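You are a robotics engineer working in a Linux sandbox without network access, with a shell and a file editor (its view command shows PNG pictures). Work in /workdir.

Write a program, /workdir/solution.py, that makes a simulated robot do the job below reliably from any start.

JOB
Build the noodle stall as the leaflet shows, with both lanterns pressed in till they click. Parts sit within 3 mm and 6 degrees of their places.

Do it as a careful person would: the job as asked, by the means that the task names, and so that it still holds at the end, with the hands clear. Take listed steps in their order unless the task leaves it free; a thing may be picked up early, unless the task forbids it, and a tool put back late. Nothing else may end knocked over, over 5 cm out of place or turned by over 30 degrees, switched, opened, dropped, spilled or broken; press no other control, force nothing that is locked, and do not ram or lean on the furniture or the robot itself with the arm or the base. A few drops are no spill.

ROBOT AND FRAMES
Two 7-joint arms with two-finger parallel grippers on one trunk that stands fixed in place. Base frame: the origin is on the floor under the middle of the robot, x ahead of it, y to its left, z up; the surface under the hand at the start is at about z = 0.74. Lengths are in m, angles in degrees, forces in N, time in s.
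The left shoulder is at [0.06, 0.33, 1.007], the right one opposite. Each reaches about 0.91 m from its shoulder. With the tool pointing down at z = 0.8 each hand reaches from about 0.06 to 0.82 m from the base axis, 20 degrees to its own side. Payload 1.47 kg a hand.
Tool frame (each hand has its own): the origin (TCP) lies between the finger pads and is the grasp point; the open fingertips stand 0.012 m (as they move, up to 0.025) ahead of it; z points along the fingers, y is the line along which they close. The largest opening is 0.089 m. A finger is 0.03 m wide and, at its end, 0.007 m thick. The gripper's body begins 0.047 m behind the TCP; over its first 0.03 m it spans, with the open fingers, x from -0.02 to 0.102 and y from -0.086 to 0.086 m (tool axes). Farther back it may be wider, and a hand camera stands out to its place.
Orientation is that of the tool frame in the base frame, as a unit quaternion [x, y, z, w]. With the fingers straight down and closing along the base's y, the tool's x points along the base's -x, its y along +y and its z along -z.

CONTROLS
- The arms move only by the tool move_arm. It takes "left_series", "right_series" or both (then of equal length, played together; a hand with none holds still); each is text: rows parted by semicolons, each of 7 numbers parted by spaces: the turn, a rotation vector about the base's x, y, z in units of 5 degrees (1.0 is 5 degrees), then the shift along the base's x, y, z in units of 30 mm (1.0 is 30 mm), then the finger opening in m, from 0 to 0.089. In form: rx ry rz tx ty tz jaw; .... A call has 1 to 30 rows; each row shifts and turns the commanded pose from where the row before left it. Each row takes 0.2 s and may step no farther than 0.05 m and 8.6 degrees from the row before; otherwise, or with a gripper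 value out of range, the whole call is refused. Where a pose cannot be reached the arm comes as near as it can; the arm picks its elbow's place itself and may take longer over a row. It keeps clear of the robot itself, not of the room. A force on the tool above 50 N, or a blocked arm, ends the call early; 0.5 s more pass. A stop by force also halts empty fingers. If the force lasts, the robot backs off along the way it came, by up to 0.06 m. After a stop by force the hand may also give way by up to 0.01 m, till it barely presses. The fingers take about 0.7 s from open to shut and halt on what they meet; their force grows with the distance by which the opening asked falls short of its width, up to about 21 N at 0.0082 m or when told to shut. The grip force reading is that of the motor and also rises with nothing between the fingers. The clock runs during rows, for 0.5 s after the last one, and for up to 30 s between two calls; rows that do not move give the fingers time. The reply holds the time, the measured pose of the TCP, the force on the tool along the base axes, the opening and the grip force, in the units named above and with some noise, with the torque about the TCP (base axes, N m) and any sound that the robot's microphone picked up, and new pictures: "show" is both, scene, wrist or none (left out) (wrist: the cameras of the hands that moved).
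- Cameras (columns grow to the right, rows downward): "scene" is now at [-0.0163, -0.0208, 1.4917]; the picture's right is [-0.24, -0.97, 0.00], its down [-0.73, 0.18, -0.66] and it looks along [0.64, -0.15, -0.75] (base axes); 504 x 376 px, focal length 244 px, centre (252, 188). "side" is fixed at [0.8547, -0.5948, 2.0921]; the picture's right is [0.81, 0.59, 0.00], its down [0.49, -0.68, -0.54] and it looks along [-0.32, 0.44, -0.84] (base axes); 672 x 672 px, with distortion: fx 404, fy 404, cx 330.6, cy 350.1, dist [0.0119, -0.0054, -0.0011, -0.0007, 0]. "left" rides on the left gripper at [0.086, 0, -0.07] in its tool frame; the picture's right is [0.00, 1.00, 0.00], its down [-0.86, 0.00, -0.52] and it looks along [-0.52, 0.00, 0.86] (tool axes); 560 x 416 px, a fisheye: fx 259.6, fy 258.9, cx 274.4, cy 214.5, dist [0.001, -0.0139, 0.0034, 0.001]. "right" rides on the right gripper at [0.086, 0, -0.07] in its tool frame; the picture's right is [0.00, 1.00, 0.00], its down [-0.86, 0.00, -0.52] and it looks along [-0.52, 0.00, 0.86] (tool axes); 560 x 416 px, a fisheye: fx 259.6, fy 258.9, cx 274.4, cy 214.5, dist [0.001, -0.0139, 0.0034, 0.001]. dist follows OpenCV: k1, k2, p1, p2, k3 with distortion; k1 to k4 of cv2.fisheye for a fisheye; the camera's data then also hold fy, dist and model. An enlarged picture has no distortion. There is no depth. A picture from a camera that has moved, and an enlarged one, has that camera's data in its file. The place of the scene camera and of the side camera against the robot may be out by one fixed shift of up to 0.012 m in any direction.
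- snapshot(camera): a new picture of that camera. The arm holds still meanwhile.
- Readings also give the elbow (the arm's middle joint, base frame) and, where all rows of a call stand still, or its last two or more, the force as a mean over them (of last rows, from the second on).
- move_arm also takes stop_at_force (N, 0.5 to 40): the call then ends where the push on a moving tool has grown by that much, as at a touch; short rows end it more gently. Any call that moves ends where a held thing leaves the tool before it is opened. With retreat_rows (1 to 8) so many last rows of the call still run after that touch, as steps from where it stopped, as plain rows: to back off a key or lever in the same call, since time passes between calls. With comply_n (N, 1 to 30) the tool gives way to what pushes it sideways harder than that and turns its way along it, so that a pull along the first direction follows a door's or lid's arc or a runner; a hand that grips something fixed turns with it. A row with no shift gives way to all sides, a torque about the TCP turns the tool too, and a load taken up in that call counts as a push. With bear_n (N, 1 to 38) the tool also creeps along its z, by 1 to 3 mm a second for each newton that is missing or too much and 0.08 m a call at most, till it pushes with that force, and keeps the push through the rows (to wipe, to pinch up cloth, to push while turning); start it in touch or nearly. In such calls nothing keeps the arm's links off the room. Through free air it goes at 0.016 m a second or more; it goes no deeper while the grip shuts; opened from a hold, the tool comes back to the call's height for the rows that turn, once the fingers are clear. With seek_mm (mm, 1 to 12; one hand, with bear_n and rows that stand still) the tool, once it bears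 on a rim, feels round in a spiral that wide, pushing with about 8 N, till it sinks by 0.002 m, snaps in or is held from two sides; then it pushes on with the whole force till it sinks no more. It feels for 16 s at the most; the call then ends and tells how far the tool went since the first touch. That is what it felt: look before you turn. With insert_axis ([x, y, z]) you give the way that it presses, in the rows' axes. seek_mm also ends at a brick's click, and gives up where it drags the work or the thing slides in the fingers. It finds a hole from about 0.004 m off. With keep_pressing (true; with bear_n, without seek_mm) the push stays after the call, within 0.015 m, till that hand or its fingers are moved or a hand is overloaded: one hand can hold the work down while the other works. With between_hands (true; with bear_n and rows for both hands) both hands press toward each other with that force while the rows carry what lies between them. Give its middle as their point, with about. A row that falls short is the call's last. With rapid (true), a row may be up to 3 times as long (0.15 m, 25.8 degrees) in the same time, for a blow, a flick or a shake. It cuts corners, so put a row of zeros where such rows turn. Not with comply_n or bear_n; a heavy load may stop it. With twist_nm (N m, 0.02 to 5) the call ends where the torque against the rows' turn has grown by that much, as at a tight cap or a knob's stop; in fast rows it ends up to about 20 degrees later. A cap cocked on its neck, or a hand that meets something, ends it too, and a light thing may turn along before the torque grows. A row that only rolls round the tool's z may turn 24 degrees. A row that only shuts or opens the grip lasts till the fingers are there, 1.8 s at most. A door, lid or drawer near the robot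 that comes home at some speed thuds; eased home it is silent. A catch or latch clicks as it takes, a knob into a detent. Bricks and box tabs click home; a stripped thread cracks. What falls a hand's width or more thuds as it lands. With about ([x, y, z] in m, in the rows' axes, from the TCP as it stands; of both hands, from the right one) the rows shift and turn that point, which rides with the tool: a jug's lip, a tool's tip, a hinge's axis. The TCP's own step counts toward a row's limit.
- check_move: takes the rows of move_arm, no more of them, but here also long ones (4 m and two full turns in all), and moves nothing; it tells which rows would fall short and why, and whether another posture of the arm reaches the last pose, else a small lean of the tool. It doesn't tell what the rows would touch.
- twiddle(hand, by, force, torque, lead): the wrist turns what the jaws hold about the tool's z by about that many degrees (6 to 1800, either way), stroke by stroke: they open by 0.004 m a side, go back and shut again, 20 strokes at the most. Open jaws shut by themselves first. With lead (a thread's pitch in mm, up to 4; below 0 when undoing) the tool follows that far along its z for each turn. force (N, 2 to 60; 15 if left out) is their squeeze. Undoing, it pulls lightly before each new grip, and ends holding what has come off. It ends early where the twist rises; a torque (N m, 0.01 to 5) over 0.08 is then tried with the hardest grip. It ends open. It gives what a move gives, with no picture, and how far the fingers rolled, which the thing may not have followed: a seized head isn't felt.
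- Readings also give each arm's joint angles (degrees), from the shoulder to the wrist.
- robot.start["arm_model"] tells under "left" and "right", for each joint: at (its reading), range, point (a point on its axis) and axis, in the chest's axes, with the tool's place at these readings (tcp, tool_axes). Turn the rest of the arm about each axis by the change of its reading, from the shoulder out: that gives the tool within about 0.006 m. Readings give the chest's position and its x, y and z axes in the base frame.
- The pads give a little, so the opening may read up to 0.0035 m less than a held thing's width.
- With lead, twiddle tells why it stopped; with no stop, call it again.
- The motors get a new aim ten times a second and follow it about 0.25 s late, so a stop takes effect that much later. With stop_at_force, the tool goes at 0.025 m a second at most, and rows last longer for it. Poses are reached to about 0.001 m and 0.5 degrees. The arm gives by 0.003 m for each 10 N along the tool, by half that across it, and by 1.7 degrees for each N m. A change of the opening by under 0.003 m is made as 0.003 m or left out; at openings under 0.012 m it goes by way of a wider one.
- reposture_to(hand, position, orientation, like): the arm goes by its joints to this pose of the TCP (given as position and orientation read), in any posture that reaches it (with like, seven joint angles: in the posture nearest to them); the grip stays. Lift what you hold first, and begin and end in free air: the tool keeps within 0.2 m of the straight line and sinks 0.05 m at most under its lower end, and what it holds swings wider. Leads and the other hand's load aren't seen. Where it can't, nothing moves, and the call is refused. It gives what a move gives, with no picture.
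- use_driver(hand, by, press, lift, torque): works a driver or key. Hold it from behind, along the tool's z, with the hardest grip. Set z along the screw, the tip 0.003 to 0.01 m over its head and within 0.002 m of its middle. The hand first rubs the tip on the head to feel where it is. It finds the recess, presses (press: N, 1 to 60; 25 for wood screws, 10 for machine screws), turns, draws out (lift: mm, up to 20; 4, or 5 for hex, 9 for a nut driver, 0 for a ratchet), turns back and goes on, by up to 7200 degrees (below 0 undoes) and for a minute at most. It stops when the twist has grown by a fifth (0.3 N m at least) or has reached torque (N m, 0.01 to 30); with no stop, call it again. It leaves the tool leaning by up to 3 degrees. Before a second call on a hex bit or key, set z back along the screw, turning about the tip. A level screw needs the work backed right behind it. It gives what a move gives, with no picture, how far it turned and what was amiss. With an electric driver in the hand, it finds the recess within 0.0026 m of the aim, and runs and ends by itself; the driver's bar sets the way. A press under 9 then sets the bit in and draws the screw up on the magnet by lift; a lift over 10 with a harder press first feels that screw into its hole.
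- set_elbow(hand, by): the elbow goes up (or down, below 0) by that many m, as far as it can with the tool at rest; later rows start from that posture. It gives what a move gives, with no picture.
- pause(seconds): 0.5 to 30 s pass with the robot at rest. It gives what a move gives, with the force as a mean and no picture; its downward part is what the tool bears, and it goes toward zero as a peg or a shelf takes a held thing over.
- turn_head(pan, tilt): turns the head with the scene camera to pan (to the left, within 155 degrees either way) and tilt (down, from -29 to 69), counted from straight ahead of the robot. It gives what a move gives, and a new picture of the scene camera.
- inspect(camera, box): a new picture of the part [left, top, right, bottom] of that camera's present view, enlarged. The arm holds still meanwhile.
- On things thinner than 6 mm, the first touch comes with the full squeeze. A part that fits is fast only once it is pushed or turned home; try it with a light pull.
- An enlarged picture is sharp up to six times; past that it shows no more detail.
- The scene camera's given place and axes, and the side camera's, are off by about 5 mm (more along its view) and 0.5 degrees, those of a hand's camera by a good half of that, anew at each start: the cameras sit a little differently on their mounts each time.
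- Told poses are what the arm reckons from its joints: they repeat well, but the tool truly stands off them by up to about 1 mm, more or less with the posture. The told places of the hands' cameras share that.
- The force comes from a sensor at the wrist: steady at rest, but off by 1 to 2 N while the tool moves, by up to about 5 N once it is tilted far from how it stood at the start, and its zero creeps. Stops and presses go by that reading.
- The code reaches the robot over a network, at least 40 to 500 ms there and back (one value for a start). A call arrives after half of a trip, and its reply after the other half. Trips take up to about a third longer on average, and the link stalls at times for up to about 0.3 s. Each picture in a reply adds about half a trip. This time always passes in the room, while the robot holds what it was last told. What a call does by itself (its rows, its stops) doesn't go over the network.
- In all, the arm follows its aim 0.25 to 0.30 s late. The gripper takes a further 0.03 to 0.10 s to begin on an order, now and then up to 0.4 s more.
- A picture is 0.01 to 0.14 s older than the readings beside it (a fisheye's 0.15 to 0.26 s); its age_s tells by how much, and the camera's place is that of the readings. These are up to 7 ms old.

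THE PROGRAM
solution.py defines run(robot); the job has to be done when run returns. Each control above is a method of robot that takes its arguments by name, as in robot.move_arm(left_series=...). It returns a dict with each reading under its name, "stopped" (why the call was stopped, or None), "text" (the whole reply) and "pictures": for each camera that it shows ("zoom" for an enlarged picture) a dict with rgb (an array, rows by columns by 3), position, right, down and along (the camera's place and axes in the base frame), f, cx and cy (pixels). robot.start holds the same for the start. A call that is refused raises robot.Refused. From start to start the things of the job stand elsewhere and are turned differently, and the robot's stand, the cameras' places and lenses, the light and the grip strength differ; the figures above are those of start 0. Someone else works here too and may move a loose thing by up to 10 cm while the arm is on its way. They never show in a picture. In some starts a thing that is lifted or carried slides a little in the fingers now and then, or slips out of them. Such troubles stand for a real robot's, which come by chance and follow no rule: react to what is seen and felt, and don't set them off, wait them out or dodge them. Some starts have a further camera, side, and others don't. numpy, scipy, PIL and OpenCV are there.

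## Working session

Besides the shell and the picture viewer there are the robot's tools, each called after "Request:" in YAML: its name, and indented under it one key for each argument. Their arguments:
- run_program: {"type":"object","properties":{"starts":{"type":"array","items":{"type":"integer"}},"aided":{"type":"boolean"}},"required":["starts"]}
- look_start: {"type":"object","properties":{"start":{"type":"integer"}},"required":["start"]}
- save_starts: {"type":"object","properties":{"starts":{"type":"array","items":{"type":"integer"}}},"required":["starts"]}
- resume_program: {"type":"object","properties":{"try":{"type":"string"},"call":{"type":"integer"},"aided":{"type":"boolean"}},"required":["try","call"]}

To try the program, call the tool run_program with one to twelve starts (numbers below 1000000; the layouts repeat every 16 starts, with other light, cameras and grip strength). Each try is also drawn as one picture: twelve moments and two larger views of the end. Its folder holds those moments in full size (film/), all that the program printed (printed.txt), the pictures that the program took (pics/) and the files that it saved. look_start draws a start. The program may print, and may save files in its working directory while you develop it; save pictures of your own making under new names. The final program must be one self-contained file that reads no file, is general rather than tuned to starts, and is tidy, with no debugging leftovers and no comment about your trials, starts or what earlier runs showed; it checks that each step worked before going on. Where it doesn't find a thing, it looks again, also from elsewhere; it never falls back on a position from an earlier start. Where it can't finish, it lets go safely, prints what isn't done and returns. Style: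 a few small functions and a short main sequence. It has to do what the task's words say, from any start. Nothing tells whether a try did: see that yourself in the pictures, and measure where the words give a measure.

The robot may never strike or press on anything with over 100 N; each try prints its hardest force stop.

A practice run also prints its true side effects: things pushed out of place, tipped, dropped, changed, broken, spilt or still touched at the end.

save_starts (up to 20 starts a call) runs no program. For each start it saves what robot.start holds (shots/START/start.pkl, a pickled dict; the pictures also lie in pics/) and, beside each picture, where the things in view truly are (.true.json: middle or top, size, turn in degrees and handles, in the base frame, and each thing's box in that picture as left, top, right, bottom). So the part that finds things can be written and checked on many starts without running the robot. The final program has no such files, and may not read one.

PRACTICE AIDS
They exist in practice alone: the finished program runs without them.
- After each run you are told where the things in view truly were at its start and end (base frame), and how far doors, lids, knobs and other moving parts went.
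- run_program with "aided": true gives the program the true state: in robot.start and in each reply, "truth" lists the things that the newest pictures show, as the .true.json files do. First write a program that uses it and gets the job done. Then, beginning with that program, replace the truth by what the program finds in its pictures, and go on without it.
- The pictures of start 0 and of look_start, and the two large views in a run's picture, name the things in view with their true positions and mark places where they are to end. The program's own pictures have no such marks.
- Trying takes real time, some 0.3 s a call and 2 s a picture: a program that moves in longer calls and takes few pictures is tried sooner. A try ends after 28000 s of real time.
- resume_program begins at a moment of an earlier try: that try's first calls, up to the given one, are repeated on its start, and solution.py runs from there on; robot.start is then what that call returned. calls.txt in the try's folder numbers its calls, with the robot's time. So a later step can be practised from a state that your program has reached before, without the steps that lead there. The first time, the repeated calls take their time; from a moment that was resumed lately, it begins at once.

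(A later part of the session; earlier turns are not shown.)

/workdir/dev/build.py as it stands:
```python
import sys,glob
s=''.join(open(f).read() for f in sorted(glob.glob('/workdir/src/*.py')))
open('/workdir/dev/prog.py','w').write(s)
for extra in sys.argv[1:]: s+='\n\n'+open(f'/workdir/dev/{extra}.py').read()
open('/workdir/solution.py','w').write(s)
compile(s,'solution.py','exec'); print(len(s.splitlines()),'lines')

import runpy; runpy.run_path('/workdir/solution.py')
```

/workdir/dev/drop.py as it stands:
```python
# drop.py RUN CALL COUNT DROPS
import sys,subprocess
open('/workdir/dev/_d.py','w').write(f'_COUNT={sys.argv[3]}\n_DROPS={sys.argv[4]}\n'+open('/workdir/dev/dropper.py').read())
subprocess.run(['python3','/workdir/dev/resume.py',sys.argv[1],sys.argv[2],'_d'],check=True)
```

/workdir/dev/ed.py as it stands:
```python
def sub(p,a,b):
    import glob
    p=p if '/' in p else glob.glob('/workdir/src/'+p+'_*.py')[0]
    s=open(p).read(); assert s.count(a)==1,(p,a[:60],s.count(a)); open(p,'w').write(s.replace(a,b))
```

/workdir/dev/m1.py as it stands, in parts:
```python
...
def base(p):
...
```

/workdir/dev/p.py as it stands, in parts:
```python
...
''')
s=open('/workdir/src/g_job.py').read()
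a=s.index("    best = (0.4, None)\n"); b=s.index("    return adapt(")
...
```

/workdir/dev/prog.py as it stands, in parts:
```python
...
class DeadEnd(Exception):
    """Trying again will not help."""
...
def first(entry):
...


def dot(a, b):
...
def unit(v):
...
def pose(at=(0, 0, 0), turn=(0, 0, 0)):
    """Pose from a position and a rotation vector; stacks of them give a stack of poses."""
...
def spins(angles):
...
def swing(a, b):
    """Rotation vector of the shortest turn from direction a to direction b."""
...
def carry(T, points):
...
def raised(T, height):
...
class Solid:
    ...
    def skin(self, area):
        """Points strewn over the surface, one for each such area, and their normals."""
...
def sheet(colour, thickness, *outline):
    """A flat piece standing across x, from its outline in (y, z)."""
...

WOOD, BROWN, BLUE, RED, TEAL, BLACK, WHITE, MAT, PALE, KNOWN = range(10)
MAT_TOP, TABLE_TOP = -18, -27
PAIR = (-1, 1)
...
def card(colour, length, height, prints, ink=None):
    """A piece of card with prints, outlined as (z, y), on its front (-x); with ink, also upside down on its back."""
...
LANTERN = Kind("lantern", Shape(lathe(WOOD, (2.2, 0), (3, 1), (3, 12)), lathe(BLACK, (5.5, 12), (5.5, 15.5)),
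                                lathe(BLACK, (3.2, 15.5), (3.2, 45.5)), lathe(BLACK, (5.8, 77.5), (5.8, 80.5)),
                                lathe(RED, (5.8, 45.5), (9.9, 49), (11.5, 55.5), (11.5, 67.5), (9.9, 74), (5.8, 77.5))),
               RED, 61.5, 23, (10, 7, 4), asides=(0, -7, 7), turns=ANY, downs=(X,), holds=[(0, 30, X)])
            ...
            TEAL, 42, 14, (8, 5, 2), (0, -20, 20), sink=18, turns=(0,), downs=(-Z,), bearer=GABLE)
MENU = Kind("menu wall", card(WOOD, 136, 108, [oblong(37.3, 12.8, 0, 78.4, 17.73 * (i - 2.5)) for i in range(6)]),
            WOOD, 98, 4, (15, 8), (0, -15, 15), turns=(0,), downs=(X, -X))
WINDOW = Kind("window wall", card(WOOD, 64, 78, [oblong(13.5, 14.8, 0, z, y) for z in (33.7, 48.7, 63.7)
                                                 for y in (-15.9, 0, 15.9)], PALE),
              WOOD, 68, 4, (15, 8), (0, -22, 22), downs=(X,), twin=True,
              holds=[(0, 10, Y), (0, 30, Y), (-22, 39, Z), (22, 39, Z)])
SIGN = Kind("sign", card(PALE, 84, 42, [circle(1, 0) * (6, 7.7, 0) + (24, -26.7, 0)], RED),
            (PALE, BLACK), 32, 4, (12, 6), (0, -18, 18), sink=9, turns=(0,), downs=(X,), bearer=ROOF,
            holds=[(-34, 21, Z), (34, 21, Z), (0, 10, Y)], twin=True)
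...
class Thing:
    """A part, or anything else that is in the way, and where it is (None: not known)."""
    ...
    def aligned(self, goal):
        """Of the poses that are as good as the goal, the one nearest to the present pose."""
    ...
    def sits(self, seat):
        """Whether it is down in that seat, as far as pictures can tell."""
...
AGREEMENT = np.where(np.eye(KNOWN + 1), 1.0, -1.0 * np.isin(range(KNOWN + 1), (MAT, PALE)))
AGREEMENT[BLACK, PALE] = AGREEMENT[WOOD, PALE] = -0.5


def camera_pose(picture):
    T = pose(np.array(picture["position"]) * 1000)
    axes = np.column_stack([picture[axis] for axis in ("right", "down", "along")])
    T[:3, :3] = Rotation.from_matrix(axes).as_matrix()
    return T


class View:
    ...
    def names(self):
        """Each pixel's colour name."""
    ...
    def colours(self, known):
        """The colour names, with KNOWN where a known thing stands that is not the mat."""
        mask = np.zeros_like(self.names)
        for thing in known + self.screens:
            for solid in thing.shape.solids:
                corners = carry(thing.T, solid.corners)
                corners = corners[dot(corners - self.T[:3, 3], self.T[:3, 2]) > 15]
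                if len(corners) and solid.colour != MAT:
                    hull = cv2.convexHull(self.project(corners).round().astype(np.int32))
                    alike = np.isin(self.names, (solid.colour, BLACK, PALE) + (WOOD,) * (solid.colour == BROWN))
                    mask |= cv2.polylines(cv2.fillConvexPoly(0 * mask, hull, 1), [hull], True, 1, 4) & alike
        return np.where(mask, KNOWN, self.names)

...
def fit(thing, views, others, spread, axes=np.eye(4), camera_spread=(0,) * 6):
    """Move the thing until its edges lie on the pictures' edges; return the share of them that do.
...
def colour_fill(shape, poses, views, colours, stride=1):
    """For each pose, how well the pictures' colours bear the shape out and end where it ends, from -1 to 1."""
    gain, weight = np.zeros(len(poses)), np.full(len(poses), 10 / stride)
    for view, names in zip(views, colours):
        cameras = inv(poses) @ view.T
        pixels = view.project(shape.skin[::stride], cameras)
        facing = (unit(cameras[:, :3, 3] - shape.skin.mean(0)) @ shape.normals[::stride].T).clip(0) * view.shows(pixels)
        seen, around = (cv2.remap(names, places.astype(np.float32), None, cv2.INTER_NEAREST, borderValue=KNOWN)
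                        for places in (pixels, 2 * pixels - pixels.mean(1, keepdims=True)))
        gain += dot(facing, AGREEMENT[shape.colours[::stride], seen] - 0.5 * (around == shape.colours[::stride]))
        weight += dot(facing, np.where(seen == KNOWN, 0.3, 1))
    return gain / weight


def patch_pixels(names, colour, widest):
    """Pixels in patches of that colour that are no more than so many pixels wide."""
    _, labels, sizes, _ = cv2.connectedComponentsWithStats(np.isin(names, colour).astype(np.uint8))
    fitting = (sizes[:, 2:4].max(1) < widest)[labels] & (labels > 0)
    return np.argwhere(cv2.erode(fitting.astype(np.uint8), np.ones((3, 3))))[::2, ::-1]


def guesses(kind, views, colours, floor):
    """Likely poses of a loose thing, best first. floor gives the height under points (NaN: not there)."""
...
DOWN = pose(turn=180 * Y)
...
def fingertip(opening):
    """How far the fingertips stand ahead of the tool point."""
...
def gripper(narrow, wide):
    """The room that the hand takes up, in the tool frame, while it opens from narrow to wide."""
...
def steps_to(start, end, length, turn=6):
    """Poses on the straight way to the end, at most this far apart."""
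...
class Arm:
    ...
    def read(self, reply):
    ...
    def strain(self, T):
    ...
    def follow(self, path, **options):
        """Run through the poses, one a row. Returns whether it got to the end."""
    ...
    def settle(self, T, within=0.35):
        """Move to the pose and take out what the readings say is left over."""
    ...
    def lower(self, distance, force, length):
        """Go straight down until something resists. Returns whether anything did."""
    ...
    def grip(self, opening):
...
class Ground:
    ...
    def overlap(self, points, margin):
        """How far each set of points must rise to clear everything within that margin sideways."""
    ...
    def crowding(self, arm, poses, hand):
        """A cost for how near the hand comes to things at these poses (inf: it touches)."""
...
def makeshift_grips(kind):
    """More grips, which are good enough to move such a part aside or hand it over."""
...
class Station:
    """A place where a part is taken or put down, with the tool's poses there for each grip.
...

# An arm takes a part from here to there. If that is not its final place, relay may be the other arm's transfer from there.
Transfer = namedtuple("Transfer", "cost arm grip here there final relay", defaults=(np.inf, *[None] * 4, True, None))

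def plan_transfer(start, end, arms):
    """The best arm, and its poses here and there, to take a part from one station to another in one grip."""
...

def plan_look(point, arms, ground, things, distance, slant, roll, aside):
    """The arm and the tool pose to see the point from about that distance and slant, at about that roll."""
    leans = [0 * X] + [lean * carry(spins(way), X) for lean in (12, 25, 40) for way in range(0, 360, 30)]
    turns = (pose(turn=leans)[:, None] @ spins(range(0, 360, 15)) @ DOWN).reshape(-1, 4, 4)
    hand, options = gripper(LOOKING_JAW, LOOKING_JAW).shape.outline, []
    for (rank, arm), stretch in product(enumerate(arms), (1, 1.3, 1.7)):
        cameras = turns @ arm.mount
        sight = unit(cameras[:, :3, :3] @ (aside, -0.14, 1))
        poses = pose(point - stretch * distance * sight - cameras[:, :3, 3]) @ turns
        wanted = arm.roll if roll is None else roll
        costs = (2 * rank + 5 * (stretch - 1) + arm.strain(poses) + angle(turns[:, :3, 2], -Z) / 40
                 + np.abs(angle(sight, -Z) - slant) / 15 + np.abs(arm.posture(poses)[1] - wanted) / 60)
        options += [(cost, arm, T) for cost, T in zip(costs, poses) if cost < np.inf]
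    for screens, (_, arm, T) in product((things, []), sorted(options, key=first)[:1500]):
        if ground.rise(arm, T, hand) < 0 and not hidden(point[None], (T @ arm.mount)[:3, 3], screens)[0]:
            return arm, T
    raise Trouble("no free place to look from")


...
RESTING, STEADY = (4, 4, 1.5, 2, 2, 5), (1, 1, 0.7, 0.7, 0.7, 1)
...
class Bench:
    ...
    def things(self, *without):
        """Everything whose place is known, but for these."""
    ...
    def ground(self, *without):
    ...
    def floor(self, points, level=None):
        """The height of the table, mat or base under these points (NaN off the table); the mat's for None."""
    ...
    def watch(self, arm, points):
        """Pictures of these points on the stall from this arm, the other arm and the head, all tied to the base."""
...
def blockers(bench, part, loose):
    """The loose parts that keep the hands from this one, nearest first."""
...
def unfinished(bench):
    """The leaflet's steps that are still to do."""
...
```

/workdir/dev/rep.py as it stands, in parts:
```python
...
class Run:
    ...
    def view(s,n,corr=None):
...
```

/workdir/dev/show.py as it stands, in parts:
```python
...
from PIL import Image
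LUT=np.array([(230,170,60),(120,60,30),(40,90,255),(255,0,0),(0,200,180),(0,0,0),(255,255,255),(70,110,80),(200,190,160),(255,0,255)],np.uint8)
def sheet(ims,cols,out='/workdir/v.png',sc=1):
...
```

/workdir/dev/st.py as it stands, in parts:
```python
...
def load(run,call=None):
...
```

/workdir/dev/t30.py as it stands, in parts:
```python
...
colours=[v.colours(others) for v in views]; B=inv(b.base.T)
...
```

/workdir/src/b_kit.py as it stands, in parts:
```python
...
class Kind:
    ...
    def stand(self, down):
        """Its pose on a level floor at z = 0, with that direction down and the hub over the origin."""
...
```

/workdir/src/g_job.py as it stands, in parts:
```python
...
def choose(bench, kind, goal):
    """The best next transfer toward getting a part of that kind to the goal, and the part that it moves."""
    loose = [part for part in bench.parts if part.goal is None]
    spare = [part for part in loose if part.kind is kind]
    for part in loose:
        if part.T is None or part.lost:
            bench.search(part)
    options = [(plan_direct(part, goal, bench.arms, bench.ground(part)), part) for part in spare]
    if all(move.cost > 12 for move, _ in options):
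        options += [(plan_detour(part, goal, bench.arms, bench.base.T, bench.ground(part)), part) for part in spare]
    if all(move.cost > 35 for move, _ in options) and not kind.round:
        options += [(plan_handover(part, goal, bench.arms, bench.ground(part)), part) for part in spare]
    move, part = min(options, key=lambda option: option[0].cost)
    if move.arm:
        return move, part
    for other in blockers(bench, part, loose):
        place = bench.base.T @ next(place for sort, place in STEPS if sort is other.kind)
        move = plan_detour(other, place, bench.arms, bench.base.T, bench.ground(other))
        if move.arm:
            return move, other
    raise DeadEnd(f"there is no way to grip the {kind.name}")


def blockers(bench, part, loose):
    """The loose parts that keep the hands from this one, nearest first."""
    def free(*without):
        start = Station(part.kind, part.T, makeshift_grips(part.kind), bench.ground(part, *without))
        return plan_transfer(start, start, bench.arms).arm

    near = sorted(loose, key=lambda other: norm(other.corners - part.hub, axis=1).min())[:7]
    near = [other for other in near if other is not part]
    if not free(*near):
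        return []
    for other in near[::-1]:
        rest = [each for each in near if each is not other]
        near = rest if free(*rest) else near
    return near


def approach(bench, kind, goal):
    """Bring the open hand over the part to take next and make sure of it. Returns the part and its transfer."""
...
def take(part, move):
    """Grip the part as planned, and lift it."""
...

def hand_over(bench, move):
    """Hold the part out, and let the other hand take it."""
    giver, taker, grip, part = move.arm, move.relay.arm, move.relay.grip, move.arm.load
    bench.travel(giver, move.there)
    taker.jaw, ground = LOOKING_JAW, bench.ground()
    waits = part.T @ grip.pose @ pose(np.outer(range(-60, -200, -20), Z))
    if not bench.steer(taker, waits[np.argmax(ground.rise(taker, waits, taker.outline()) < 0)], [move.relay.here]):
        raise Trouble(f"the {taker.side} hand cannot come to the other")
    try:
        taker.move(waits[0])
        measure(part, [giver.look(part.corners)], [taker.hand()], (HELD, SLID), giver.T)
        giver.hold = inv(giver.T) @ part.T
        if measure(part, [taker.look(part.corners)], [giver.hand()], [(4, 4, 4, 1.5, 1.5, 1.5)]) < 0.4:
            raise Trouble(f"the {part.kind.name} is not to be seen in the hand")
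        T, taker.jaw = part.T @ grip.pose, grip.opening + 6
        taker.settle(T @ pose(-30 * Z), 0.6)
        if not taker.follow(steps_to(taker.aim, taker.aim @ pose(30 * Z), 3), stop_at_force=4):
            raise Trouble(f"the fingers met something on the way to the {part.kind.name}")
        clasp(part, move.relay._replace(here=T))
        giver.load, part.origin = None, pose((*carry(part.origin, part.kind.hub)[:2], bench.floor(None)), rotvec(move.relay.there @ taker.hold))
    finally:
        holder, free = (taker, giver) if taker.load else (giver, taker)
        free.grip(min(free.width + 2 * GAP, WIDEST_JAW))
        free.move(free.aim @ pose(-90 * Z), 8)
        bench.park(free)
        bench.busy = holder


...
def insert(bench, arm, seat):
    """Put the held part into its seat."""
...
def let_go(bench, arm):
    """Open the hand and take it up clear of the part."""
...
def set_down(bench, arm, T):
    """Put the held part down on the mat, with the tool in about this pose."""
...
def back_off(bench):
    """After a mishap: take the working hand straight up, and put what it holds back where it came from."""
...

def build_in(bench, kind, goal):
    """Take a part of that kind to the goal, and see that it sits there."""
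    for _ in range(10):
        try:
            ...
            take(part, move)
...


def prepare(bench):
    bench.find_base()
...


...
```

View /workdir/v.png

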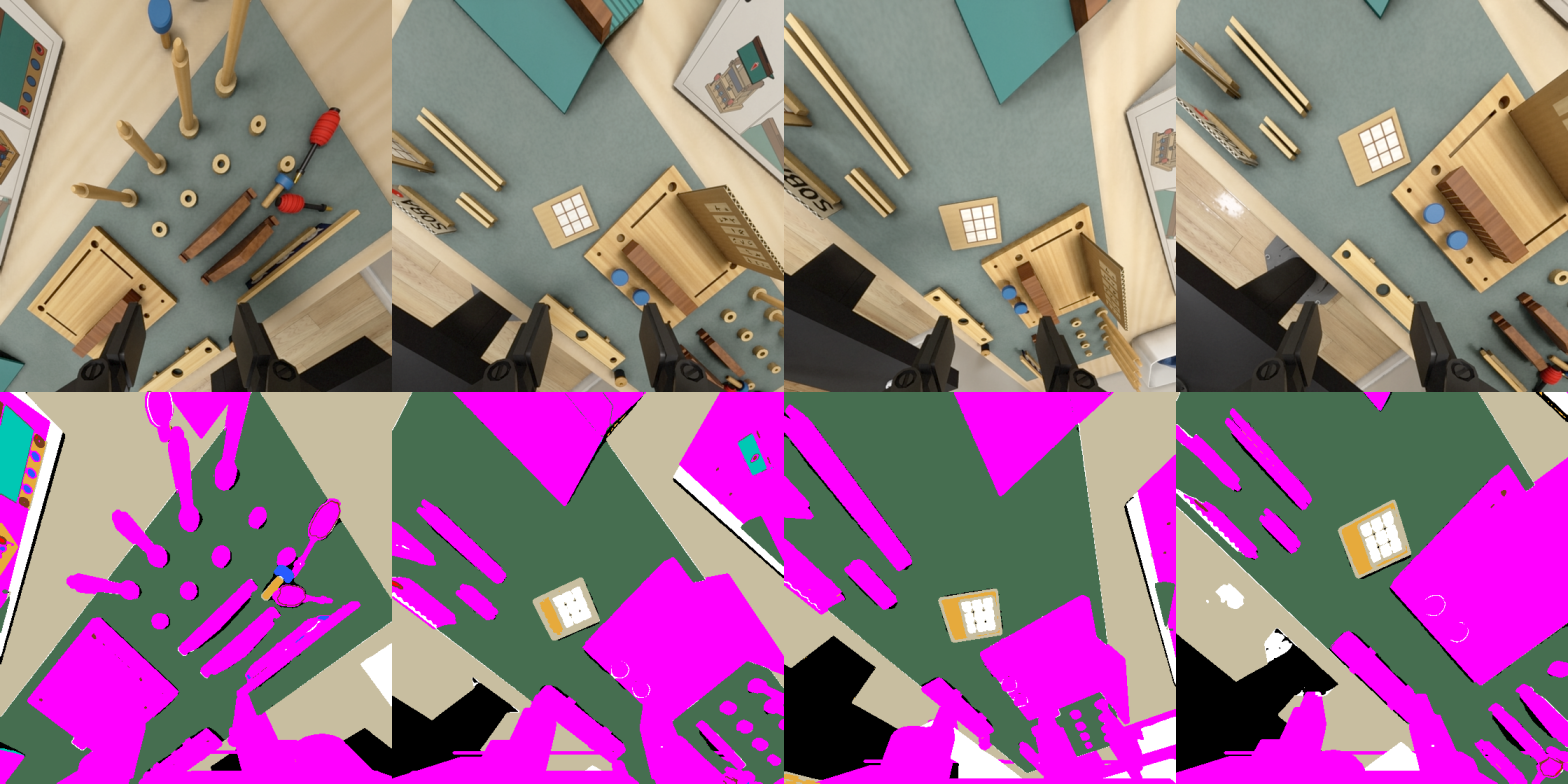

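```bash
cd /workdir/dev; python3 - <<'E'
from ed import sub
sub('b','WOOD, BROWN, BLUE, RED, TEAL, BLACK, WHITE, MAT, PALE, KNOWN = range(10)','WOOD, BROWN, BLUE, RED, TEAL, BLACK, WHITE, MAT, PALE, CARD, KNOWN = range(11)')
sub('b','card(WOOD, 136, 108,','card(CARD, 136, 108,')
sub('b','card(WOOD, 64, 78,','card(CARD, 64, 78,')
sub('b','''            WOOD, 98, 4,''','''            (WOOD, PALE), 98, 4,''')
sub('b','''              WOOD, 68, 4,''','''              (WOOD, PALE, WHITE), 68, 4,''')
sub('b','''(PALE, BLACK), 32, 4,''','''(PALE, WHITE, BLACK), 32, 4,''')
sub('c','''AGREEMENT[BLACK, PALE] = AGREEMENT[WOOD, PALE] = -0.5
''','''AGREEMENT[BLACK, PALE] = AGREEMENT[WOOD, PALE] = -0.5
AGREEMENT[CARD, WOOD], AGREEMENT[CARD, PALE], AGREEMENT[PALE, WHITE] = 1, 0.5, 1
''')
sub('c','''alike = np.isin(self.names, (solid.colour, BLACK, PALE) + (WOOD,) * (solid.colour == BROWN))''','''alike = np.isin(self.names, (solid.colour, BLACK, PALE, *LIT.get(solid.colour, ())))''')
sub('c','''

def camera_pose(''','''
# What a colour also looks like in bright light.
LIT = {BROWN: [WOOD], CARD: [WOOD, WHITE], PALE: [WHITE]}


def camera_pose(''')
sub('c','''        gain += dot(facing, AGREEMENT[shape.colours[::stride], seen] - 0.5 * (around == shape.colours[::stride]))''','''        own = shape.colours[::stride]
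        gain += dot(facing, AGREEMENT[own, seen] - 0.5 * AGREEMENT[own, around].clip(0))''')
sub('c','''    """Pixels in patches of that colour that are no more than so many pixels wide."""
    _, labels, sizes, _ = cv2.connectedComponentsWithStats(np.isin(names, colour).astype(np.uint8))
    fitting = (sizes[:, 2:4].max(1) < widest)[labels] & (labels > 0)
''','''    """Pixels in patches of that colour, or those colours, that are no more than so many pixels wide."""
    fitting = np.zeros(names.shape, bool)
    for name in np.atleast_1d(colour):
        _, labels, sizes, _ = cv2.connectedComponentsWithStats((names == name).astype(np.uint8))
        fitting |= (sizes[:, 2:4].max(1) < widest)[labels] & (labels > 0)
''')
s=open('show.py').read().replace("(200,190,160),(255,0,255)]","(200,190,160),(0,0,0),(255,0,255)]"); open('show.py','w').write(s)
E
python3 build.py >/dev/null; python3 t30.py 029_start36 13 | head -4;  python3 t30.py 029_start36 15 | head -3
cat > t42.py <<'E'
from st import *
np.set_printoptions(precision=1,suppress=True,linewidth=200)
b,_,_=load(sys.argv[1],int(sys.argv[2]))
kind,goal=unfinished(b)[0]
loose=[p for p in b.parts if p.goal is None]
part=[p for p in loose if p.kind is kind][0]
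B=inv(b.base.T)
for p in sorted(loose,key=lambda o:norm(o.corners-part.hub,axis=1).min())[:6]: print(p.kind.name,carry(B,p.hub),(B@p.T)[:3,2])
bl=blockers(b,part,loose); print([p.kind.name for p in bl])
for o in bl:
    st=Station(o.kind,o.T,makeshift_grips(o.kind),b.ground(o)); print(o.kind.name,plan_transfer(st,st,b.arms).cost,[p.kind.name for p in blockers(b,o,loose)])
E
python3 t42.py 029_start36 239
```

```text
[-121.  169.  -15.] [0.4 0.9 0. ] [ 0.9 -0.4 -0. ] 0.63 ov 0.00 fit 1.00 [0.6] [-121.  169.  -17.]
[-120.  156.  -16.] [0.1 1.  0. ] [ 1.  -0.1  0. ] 0.55 ov 0.00 fit 0.99 [0.6] [-120.  169.  -15.]
[-312.  -27.  -25.] [-0.5  0.9  0. ] [0.9 0.5 0. ] 0.53 ov 0.05 fit 0.21 [0.5] [-311.  -22.  -29.]
[-296.  -48.  -25.] [0.8 0.6 0. ] [ 0.6 -0.8 -0. ] 0.50 ov 0.08 fit 0.23 [0.5] [-295.  -49.  -25.]
[-121.  169.  -15.] [0.4 0.9 0. ] [ 0.9 -0.4 -0. ] 0.70 ov 0.00 fit 1.00 [0.7] [-120.  169.  -16.]
[132.  68. -25.] [-1. -0. -0.] [-0.  1.  0.] 0.49 ov 0.04 fit 0.23 [0.4] [126.  70. -23.]
[-115.  142.  -16.] [-0.3  0.9  0. ] [0.9 0.3 0. ] 0.47 ov 0.00 fit 0.27 [0.4] [-114.  140.  -17.]
stool [ -79.6 -330.2   -7. ] [ 0.2 -0.9  0.3]
lantern [-107.6 -319.5   -6.1] [0.8 0.6 0.1]
lantern [ -65.7 -396.6   -7.3] [ 0.4 -0.9  0.2]
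gable beam [ -60.4 -225.1   14.9] [-0. -0.  1.]
gable beam [-110.3 -225.1   15.5] [ 0. -0.  1.]
curtain [-163. -270.   18.] [0. 0. 1.]
['lantern']
lantern inf ['stool']
```

```bash
cd /workdir/dev; python3 - <<'E'
from ed import sub
sub('b','''(15, 8), (0, -15, 15), turns=(0,), downs=(X, -X))''','''(15, 8), (0, -15, 15), turns=(0,), downs=(X, -X),
            holds=[(51 * a, 54 + 37 * b, unit(Y - a * b * Z)) for a in PAIR for b in PAIR])''')
sub('e','''# An arm takes a part from here to there. If that is not its final place, relay may be the other arm's transfer from there.
''','''# An arm takes a part from here to there, or drags it if there is no grip. relay is the other arm's transfer from there.
''')
sub('e','''def plan_look(''','''def plan_drag(part, arms, ground, floor):
    """The stroke with shut fingers on top of the part that gets it best clear of other things."""
    points, best = carry(part.T, part.shape.outline), Transfer()
    top = points[points[:, 2] > points[:, 2].max() - 1].mean(0)
    shifts = np.multiply.outer((20, 35, 50), carry(spins(range(0, 360, 15)), X)).reshape(-1, 3)
    touching = [(ground.overlap((points + share * shifts[:, None])[:, :, None], margin) > 2).mean(1)
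                for share, margin in [*product((0.2, 0.4, 0.6, 0.8, 1), (2, 5)), (1, 9), (1, 16)]]
    tools = pose(top + (fingertip(0) + 1) * Z) @ spins(range(0, 360, 15)) @ DOWN
    for arm, (cost, shift) in product(arms, zip(30 * sum(touching) + norm(shifts, axis=1) / 50, shifts)):
        if np.isfinite(floor((top + 2 * shift)[None])):
            costs = cost + sum(arm.strain(T) + ground.crowding(arm, T, gripper(0, 0)) for T in (tools, pose(shift) @ tools))
            T = tools[costs.argmin()]
            best = min(best, Transfer(costs.min(), arm, None, T, pose(shift) @ T, False), key=first)
    return best


def plan_look(''')
sub('g','''        if move.arm:
            return move, other
    raise DeadEnd(f"there is no way to grip the {kind.name}")


def blockers(bench, part, loose):
    """The loose parts that keep the hands from this one, nearest first."""
    def free(*without):
        start = Station(part.kind, part.T, makeshift_grips(part.kind), bench.ground(part, *without))
        return plan_transfer(start, start, bench.arms).arm

''','''        if move.arm:
            return move, other
    move = plan_drag(part, bench.arms, bench.ground(part), bench.floor)
    if move.arm and can_grip(bench, part, bench.things()):
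        return move, part
    raise DeadEnd(f"there is no way to grip the {kind.name}")


def can_grip(bench, part, without):
    """Whether a hand could take hold of the part if these things were not there."""
    start = Station(part.kind, part.T, makeshift_grips(part.kind), bench.ground(part, *without))
    return bool(plan_transfer(start, start, bench.arms).arm)


def blockers(bench, part, loose):
    """The loose parts that keep the hands from this one, nearest first."""
''')
sub('g','''    if not free(*near):''','''    if not can_grip(bench, part, near):''')
sub('g','''rest if free(*rest) else near''','''rest if can_grip(bench, part, rest) else near''')
sub('g','''    if move.arm and can_grip(bench, part, bench.things()):
        return move, part''','''    if move.arm:
        return move, part''')
sub('g','''def hand_over(bench, move):''','''def drag(part, move, shift):
    """Set the shut fingers lightly on the part, and draw it along."""
    arm, part.lost = move.arm, True
    arm.grip(0)
    arm.settle(raised(move.here, 10), 0.6)
    if arm.lower(15, 3, 1):
        arm.follow(steps_to(arm.aim, pose(shift - Z) @ arm.aim, 3), stop_at_force=10)
    arm.move(raised(arm.aim, 30), 6)


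def hand_over(bench, move):''')
sub('g','''def drag(part, move, shift):''','''def drag(part, move):''')
sub('g','''pose(shift - Z) @ arm.aim, 3)''','''pose((move.there - move.here)[:3, 3] * (1, 1, 0) - Z) @ arm.aim, 3)''')
s=open('/workdir/src/g_job.py').read()
a=s.index('def build_in('); b=s.index('def prepare(')
s=s[:a]+'''def advance(bench, kind, goal):
    """Make one move toward getting a part of that kind to the goal. Returns whether one sits there now."""
    part, move = approach(bench, kind, goal)
    if not move.grip:
        drag(part, move)
        return False
    take(part, move)
    if move.relay:
        hand_over(bench, move)
        move = move.relay
    arm = move.arm
    if not move.final:
        set_down(bench, arm, move.there)
        return False
    part.failed_puts.append((arm, move.there))
    insert(bench, arm, Thing(kind, move.there @ arm.hold).aligned(goal))
    let_go(bench, arm)
    part.lost = fit(part, bench.watch(arm, part.corners), bench.things(part), STEADY) < 0.5
    if kind is LANTERN or not part.lost and part.sits(goal):
        part.T, part.goal, part.lost = part.T if kind.bearer else part.aligned(goal), goal, False
    return part.goal is goal


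def build_in(bench, kind, goal):
    for _ in range(12):
        try:
            if advance(bench, kind, goal):
                return
        except Trouble as trouble:
            print(f"Trying again: {trouble}.")
            back_off(bench)
    raise DeadEnd(f"the {kind.name} could not be put in")


'''+s[b:]
open('/workdir/src/g_job.py','w').write(s)
E
cat >> t42.py <<'E'
import time; t=time.time(); m=plan_drag(part,b.arms,b.ground(part),b.floor); print(m.cost,m.arm.side,carry(B,m.here[:3,3]),(m.there-m.here)[:3,3],time.time()-t)
E
python3 t42.py 029_start36 239 | tail -1;  python3 drop.py 029_start36 239 2 "{'menu wall':[(0.3,0)]}"
```

```text
31.581013645249538 right [ -79.2 -331.4   30.3] [10.  17.3  0. ] 2.5521700382232666
1914 lines
029_start36 239 step
```

Request:
resume_program:
  try: "029_start36"
  call: 239

```text
start 36: the program ran to its end; ended at 991 s after 210 calls; force stops 0; side effects: none; picture: runs/030_start36/film.png
truly, at the start (base frame, m): stall post middle [0.68, -0.322, 0.817], turned -90.0 degrees; stall post middle [0.68, -0.382, 0.817], turned -90.0 degrees; stall post middle [0.68, -0.442, 0.817], turned -90.0 degrees; stall post middle [0.68, -0.502, 0.817], turned -90.0 degrees; peg stool middle [0.726, -0.29, 0.761], turned 94.0 degrees; peg stool middle [0.762, -0.483, 0.761], turned 13.0 degrees; peg stool middle [0.603, -0.587, 0.761], turned 53.0 degrees; menu wall middle [0.51, 0.143, 0.803], turned -90.0 degrees; window wall middle [0.462, 0.193, 0.788], turned -90.0 degrees; window wall middle [0.462, 0.093, 0.788], turned -90.0 degrees; counter block middle [0.474, -0.152, 0.775], turned -90.0 degrees; counter plank middle [0.415, -0.152, 0.762], turned -90.0 degrees; noodle pot middle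 [0.392, -0.276, 0.764], turned -1.0 degrees; gable beam middle [0.565, -0.382, 0.774], turned 0.0 degrees; gable beam middle [0.515, -0.382, 0.774], turned 0.0 degrees; shop curtain middle [0.462, -0.427, 0.77], turned -90.0 degrees
truly, at the end (base frame, m): stall post middle [0.68, -0.322, 0.817], turned -90.0 degrees; stall post middle [0.68, -0.382, 0.817], turned -90.0 degrees; stall post middle [0.68, -0.442, 0.817], turned -90.0 degrees; stall post middle [0.68, -0.502, 0.817], turned -90.0 degrees; peg stool middle [0.538, -0.157, 0.776], turned -10.0 degrees; peg stool middle [0.538, -0.111, 0.776], turned 61.0 degrees; peg stool middle [0.538, -0.203, 0.776], turned 102.0 degrees; menu wall middle [0.497, 0.124, 0.79], turned -90.0 degrees; window wall middle [0.461, 0.193, 0.788], turned -90.0 degrees; window wall middle [0.461, 0.093, 0.788], turned -90.0 degrees; counter block middle [0.577, -0.156, 0.781], turned -90.0 degrees; counter plank middle [0.415, -0.152, 0.762], turned -90.0 degrees; noodle pot middle [0.392, -0.276, 0.764], turned -1.0 degrees; gable beam middle [0.565, -0.382, 0.774], turned 0.0 degrees; gable beam middle [0.515, -0.382, 0.774], turned 0.0 degrees; shop curtain middle [0.443, -0.392, 0.76], turned -88.0 degrees
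Trying again: let go on purpose.
Trying again: the fingers missed the menu wall.
Trying again: the fingers missed the menu wall.
DEADEND there is no way to grip the menu wall
ENDED there is no way to grip the menu wall
```

```bash
cd /workdir/dev; grep -v "fit#\|joints\|off by\|sight" ../runs/030_start36/debug.txt | cut -c1-170 | head -70
```

```text
[0|239] STEP stool [-87. -46. -12.] tilt 0.0 yaw -0.0
[0|239]   plan stool [ -88.4 -296.   -16.4] tilt 75.1 yaw -101.8 cost 31.6 final False 28s
[502|244]     shut right 0.0 [ -78.3 -332.7   75. ] tilt 0.4 yaw -134.7 roll 109 f [-0.3 -0.2 -0.2]
[509|247]     lower 15.0 F3: went 11.9 hit True f [-0.1  0.1  0.8] 
[518|252]   find#0 stool 1 [ -85.6 -291.5  -14.4] tilt 77.8 yaw -102.9
[518|252]   plan lantern [-154.8 -358.   -14.7] tilt 82.0 yaw 82.5 cost 23.7 final False 23s
[553|262]     shut right 20.3 [-105.3 -326.1   20. ] tilt 17.5 yaw 14.7 roll -56 f [0.8 0.3 1.8]
[565|267]     lower 14.0 F6: went 14.1 hit False f [0.  0.  0.1] [-161.6  112.    -7.7] tilt 82.0 yaw 99.8
[567|268]     lower 12.0 F4: went 2.8 hit True f [-0.1  0.   0.4] [-161.2  112.3  -10.5] tilt 82.0 yaw 99.8
[577|275]   find#1 lantern 3 [-183.5   94.3  -11.5] tilt 84.1 yaw 168.4
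[577|275]   plan stool [ -85.6 -291.5  -14.4] tilt 77.8 yaw -102.9 cost 13.6 final True 10s
[597|282]     shut right 23.5 [ -70.8 -328.6   17. ] tilt 27.6 yaw -70.0 roll 28 f [-0.4  0.5  1.3]
[607|287]     corrected right [1.1  0.29 1.35] [ 0.11 -0.01 -0.07]
[612|291]     lower 12.7 F6: went 12.9 hit False f [-1.1  0.4  0.3] [-87.6 -45.2  14.2] tilt 0.4 yaw 37.6
[623|300]     lower 21.0 F6: went 16.3 hit True f [-1.4  0.7  0.9] [-86.7 -45.2 -10.8] tilt 0.2 yaw 37.2
[631|312]   DONE stool foot [0.36 0.85 0.72] rot [ 0.71 -0.5  -0.04]
[631|312] STEP menu wall [ 48.   0. -12.] tilt 0.0 yaw -0.0
[647|320]     shut right 4.1 [-115.5  296.3   88.5] tilt 0.6 yaw 90.2 roll -40 f [0.8 0.2 0.2]
[655|325]   DROPPED [-60.8 197.3  42.4] tilt 0.5 yaw 0.4
[655|325]   TROUBLE let go on purpose
[662|330]   find#2 menu wall 22 False
[668|333]   find#3 menu wall 23 False
[678|336]   find#4 menu wall 24 False
[687|339]   find#5 menu wall 25 False
[697|342]   find#6 menu wall 26 False
[704|345]   find#7 menu wall 27 False
[714|348]   find#8 menu wall 28 False
[723|351]   find#9 menu wall 29 False
[734|354]   find#10 menu wall 30 False
[742|357]   find#11 menu wall 31 False
[753|360]   find#12 menu wall 32 [-379.7   85.5   -7.7] tilt 81.3 yaw -1.8
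[753|360]   plan menu wall [-379.7   85.5   -7.7] tilt 81.3 yaw -1.8 cost 28.0 final False 126s
[794|371]   find#13 menu wall 34 [-383.1  -50.   -26.9] tilt 89.7 yaw 100.2
[794|371]   plan menu wall [-383.1  -50.   -26.9] tilt 89.7 yaw 100.2 cost 29.4 final False 8s
[805|374]   plan menu wall [-384.1  -54.1  -21. ] tilt 88.3 yaw 57.5 cost 28.2 final False 1s
[818|381]     shut left 0.0 [-366.3 -105.3   -2.2] tilt 4.8 yaw 44.4 roll -114 f [-0.4  0.5 -0.7]
[818|381]   TROUBLE the fingers missed the menu wall
[826|386]   find#14 menu wall 37 [-382.6 -109.1    3. ] tilt 80.2 yaw -3.6
[826|386]   plan menu wall [-382.6 -109.1    3. ] tilt 80.2 yaw -3.6 cost 29.6 final False 8s
[839|392]   find#15 menu wall 39 [-382.7 -224.7  -24.9] tilt 89.7 yaw 75.5
[839|392]   plan menu wall [-382.7 -224.7  -24.9] tilt 89.7 yaw 75.5 cost 33.4 final False 8s
[855|399]     shut left 0.0 [-366.  -174.4  -13. ] tilt 0.3 yaw -45.2 roll -35 f [-0.3  0.3 -0.6]
[855|399]   TROUBLE the fingers missed the menu wall
[863|404]   find#16 menu wall 41 [-383.6 -266.7  -12.7] tilt 86.2 yaw 16.8
[863|404]   plan menu wall [-383.6 -266.7  -12.7] tilt 86.2 yaw 16.8 cost 33.2 final False 8s
[894|415]   find#17 menu wall 43 [-378.6 -273.4   -9.1] tilt 83.9 yaw 48.7
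[894|415]   plan menu wall [-378.6 -273.4   -9.1] tilt 83.9 yaw 48.7 cost 36.8 final False 7s
[928|425]   find#18 menu wall 45 [-383.7 -294.1  -13.1] tilt 86.5 yaw 58.5
[928|425]   plan menu wall [-383.7 -294.1  -13.1] tilt 86.5 yaw 58.5 cost 37.6 final False 11s
[964|437]   find#19 menu wall 47 [-381.5 -328.6  -13. ] tilt 85.0 yaw 9.3
[964|437]   plan menu wall [-381.5 -328.6  -13. ] tilt 85.0 yaw 9.3 cost 33.4 final False 10s
[978|443]   find#20 menu wall 49 [-380.2 -324.1  -17.9] tilt 86.4 yaw -28.3
[978|443]   plan menu wall [-380.2 -324.1  -17.9] tilt 86.4 yaw -28.3 cost 36.7 final False 7s
[990|449]   find#21 menu wall 51 [-380.7 -321.4  -19.7] tilt 86.8 yaw -32.2
[990|449]   DEADEND there is no way to grip the menu wall
[990|449] end 940s real
```

View /workdir/runs/030_start36/film.png

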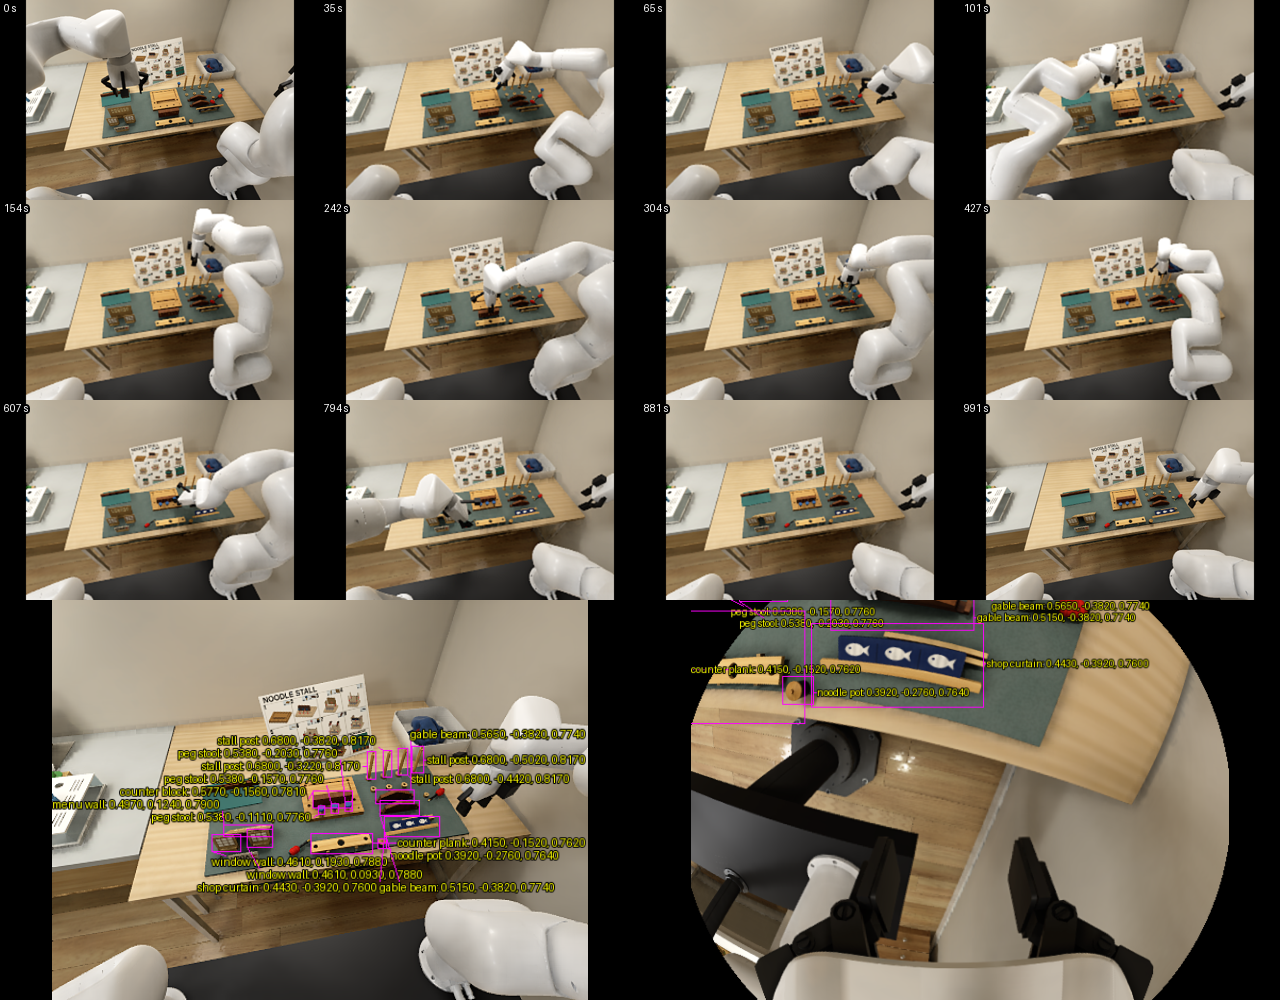

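```bash
cd /workdir/dev; cat mock.py | head -60; python3 - <<'E'
from rep import *
r=Run('030_start36')
sheet([(255*(r.view(n).rgb/255)**0.7).astype(np.uint8) for n in (22,23,24)]+[LUT[r.view(n).colours(r.things(r.log['finds'][k]['others']))] for n,k in ((22,2),(23,3),(24,4))],3,sc=0.75)
E
```

```text
# kinematic stand-in for the robot, for checking the planners without pictures
import sys,time,pickle; sys.path.insert(0,'/workdir/dev')
import prog as P; from prog import *
np.set_printoptions(precision=1,suppress=True,linewidth=200)
PL=[(465,-152),(365,-52),(415,-2),(315,-52),(415,-152),(265,-202),(365,-152),(415,-102),(415,-102),(365,-102),(265,-202),(365,-202),(365,-152),(415,-152),(315,-102),(415,-52)]
class R: pass
def follow(s,path,**k):
    r=np.unwrap(s.posture(np.array([s.T,*path]))[1],period=360); s.roll=r[-1]+360*round((s.roll-r[0])/360); s.T=s.aim=path[-1]; s.rows=getattr(s,'rows',0)+len(path); s.top=max(p[2,3] for p in path)
    if s.load: s.load.T=s.T@s.hold
    return True
Arm.follow=follow; Arm.lift_elbow=lambda s:None; Arm.look=lambda s,*a:None
def make(i):
    r=R(); r.start=pickle.load(open(f'/workdir/shots/{i}/start.pkl','rb')); b=Bench(r)
    b.base.T=pose((*(np.array(PL[i])+(210,-5)),767)); pass
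    return b
if __name__=='__main__':
  for i in (0,2,5,12):
    b=make(i); t=time.time(); [b.park(a) for a in list(b.arms)]; print(i,[(a.side,a.T[:3,3],round(a.roll)) for a in b.arms])
    for arm in list(b.arms):
        for sl,ro,a in [(30, -125, 0.5), (20, -60, -0.5), (25, 0, 0.5), (48, 60, 0), (30, 125, -0.5)]:
            b.look_at(carry(b.base.T,-20*X),135,240,sl,ro,a,[arm],[b.base]); print('  ',arm.side,arm.T[:3,3]-b.base.T[:3,3],round(angle(arm.T[:3,2],-Z)),round(arm.roll),round(arm.top-767),arm.rows,round(time.time()-t,1))
    for x,y in [(-150, -170), (-150, -420), (80, -420), (80, -170), (40, 100), (20, 320), (-150, 320), (-150, 70)]:
        b.look_at(carry(b.base.T,(x,y,20)),200,300); arm=b.busy;  print('  s',arm.side,arm.T[:3,3]-b.base.T[:3,3],round(angle(arm.T[:3,2],-Z)),round(arm.roll),end=';')
    print()
```

View /workdir/v.png

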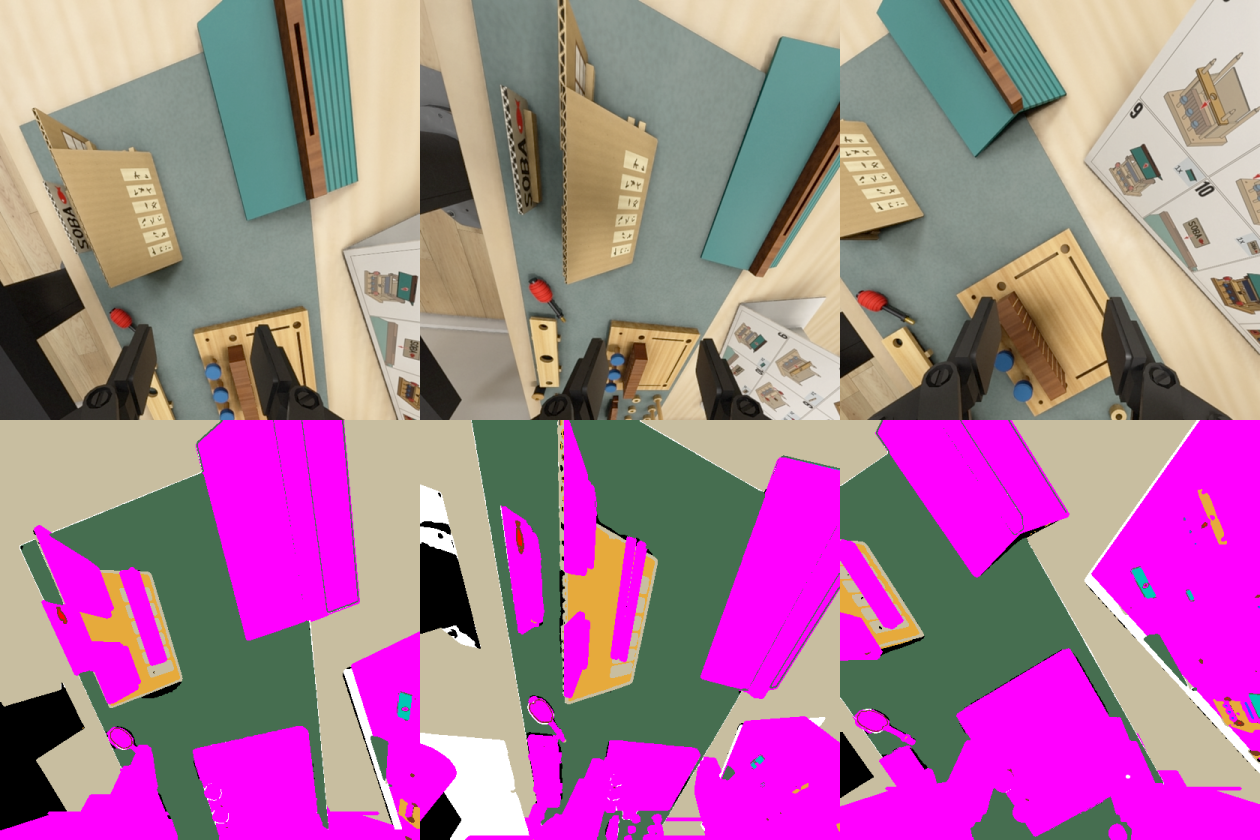

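```bash
cd /workdir/dev; python3 - <<'E'
from ed import sub
sub('b','''17.73 * (i - 2.5)) for i in range(6)]),
            (WOOD, PALE), 98, 4, (15, 8), (0, -15, 15), turns=(0,), downs=(X, -X),''','''17.73 * (i - 2.5)) for i in range(6)], PALE),
            (WOOD, PALE), 98, 4, (15, 8), (0, -15, 15), turns=(0,), downs=(X,), twin=True,''')
sub('b','''def card(colour, length, height, prints, ink=None):
    """A piece of card with prints, outlined as (z, y), on its front (-x); with ink, also upside down on its back."""
    y, faces = length / 2, [pose(-2 * X, -90 * Y), pose((2, 0, height), 90 * Y)][:2 if ink else 1]''','''def card(colour, length, height, prints, ink):
    """A piece of card with prints, outlined as (z, y), on its front (-x) and upside down on its back."""
    y, faces = length / 2, [pose(-2 * X, -90 * Y), pose((2, 0, height), 90 * Y)]''')
sub('b','''        self.stages = ''','''        self.leans = [self.stand(carry(pose(turn=tilt * Y), -Z)) for tilt in (-70, -45, -20, 20, 45, 70)]
        self.stages = ''')
sub('c','''def guesses(kind, views, colours, floor):
    """Likely poses of a loose thing, best first. floor gives the height under points (NaN: not there)."""''','''def guesses(kind, rests, views, colours, floor):
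    """Likely poses of a loose thing that lies in one of these ways, best first.

    floor gives the height under points (NaN: not there).
    """''')
sub('c','''    for rest in kind.rests:
        height = floor(None) + carry(rest, kind.hub)[2]''','''    for rest in rests:
        height = floor(None) + carry(rest, kind.middle)[2]''')
sub('c','abs(rest[2, 2]) < 0.9 else [0]','abs(rest[2, 2]) < 0.99 else [0]')
sub('b','''        self.turns, self.round =''','''        self.middle = hub * Z if len(turns) > 2 else shape.skin.mean(0)
        self.turns, self.round =''')
sub('b','''with that direction down and the hub over the origin."""
        T = pose(turn=swing(down, -Z)) @ pose(-self.hub)''','''with that direction down and its middle over the origin."""
        T = pose(turn=swing(down, -Z)) @ pose(-self.middle)''')
E
grep -n "guesses(\|rests\|\.stand(" ../src/*.py | grep -v "^../src/b_"; grep -n "^BASE_ON\|^LEAFLET\|^BASE " ../src/b_kit.py
```

```text
../src/c_vision.py:211:def guesses(kind, rests, views, colours, floor):
../src/c_vision.py:236:    for rest in rests:
../src/f_bench.py:101:        poses = [T for T in (thing.T, thing.origin) if T is not None] + guesses(thing.kind, views, colours, self.floor)
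../src/f_bench.py:151:            for T in self.base_guesses(self.head.look())[:4]:
../src/f_bench.py:160:    def base_guesses(self, view):
../src/f_bench.py:161:        return guesses(BASE_ON_MAT, [view], [view.colours([])], lambda points: self.floor(points, TABLE_HEIGHT))
../src/f_bench.py:164:        return best_fit(BASE, self.base_guesses(view), [view], (8, 8, 5, 0, 0, 4), 0.6)
108:BASE = Kind("base", Shape(PLATE, marks=[
121:BASE_ON_MAT = Kind("base", Shape(PLATE, *(box(MAT, 170, 40, TABLE_TOP, MAT_TOP, -20, y) for y in (-125, 125))),
123:LEAFLET = Kind("leaflet", Shape(beam(WHITE, 420, (0, 0), (130, 0), (125.5, 269))), WHITE, turns=(0,), downs=(-Z,))
```

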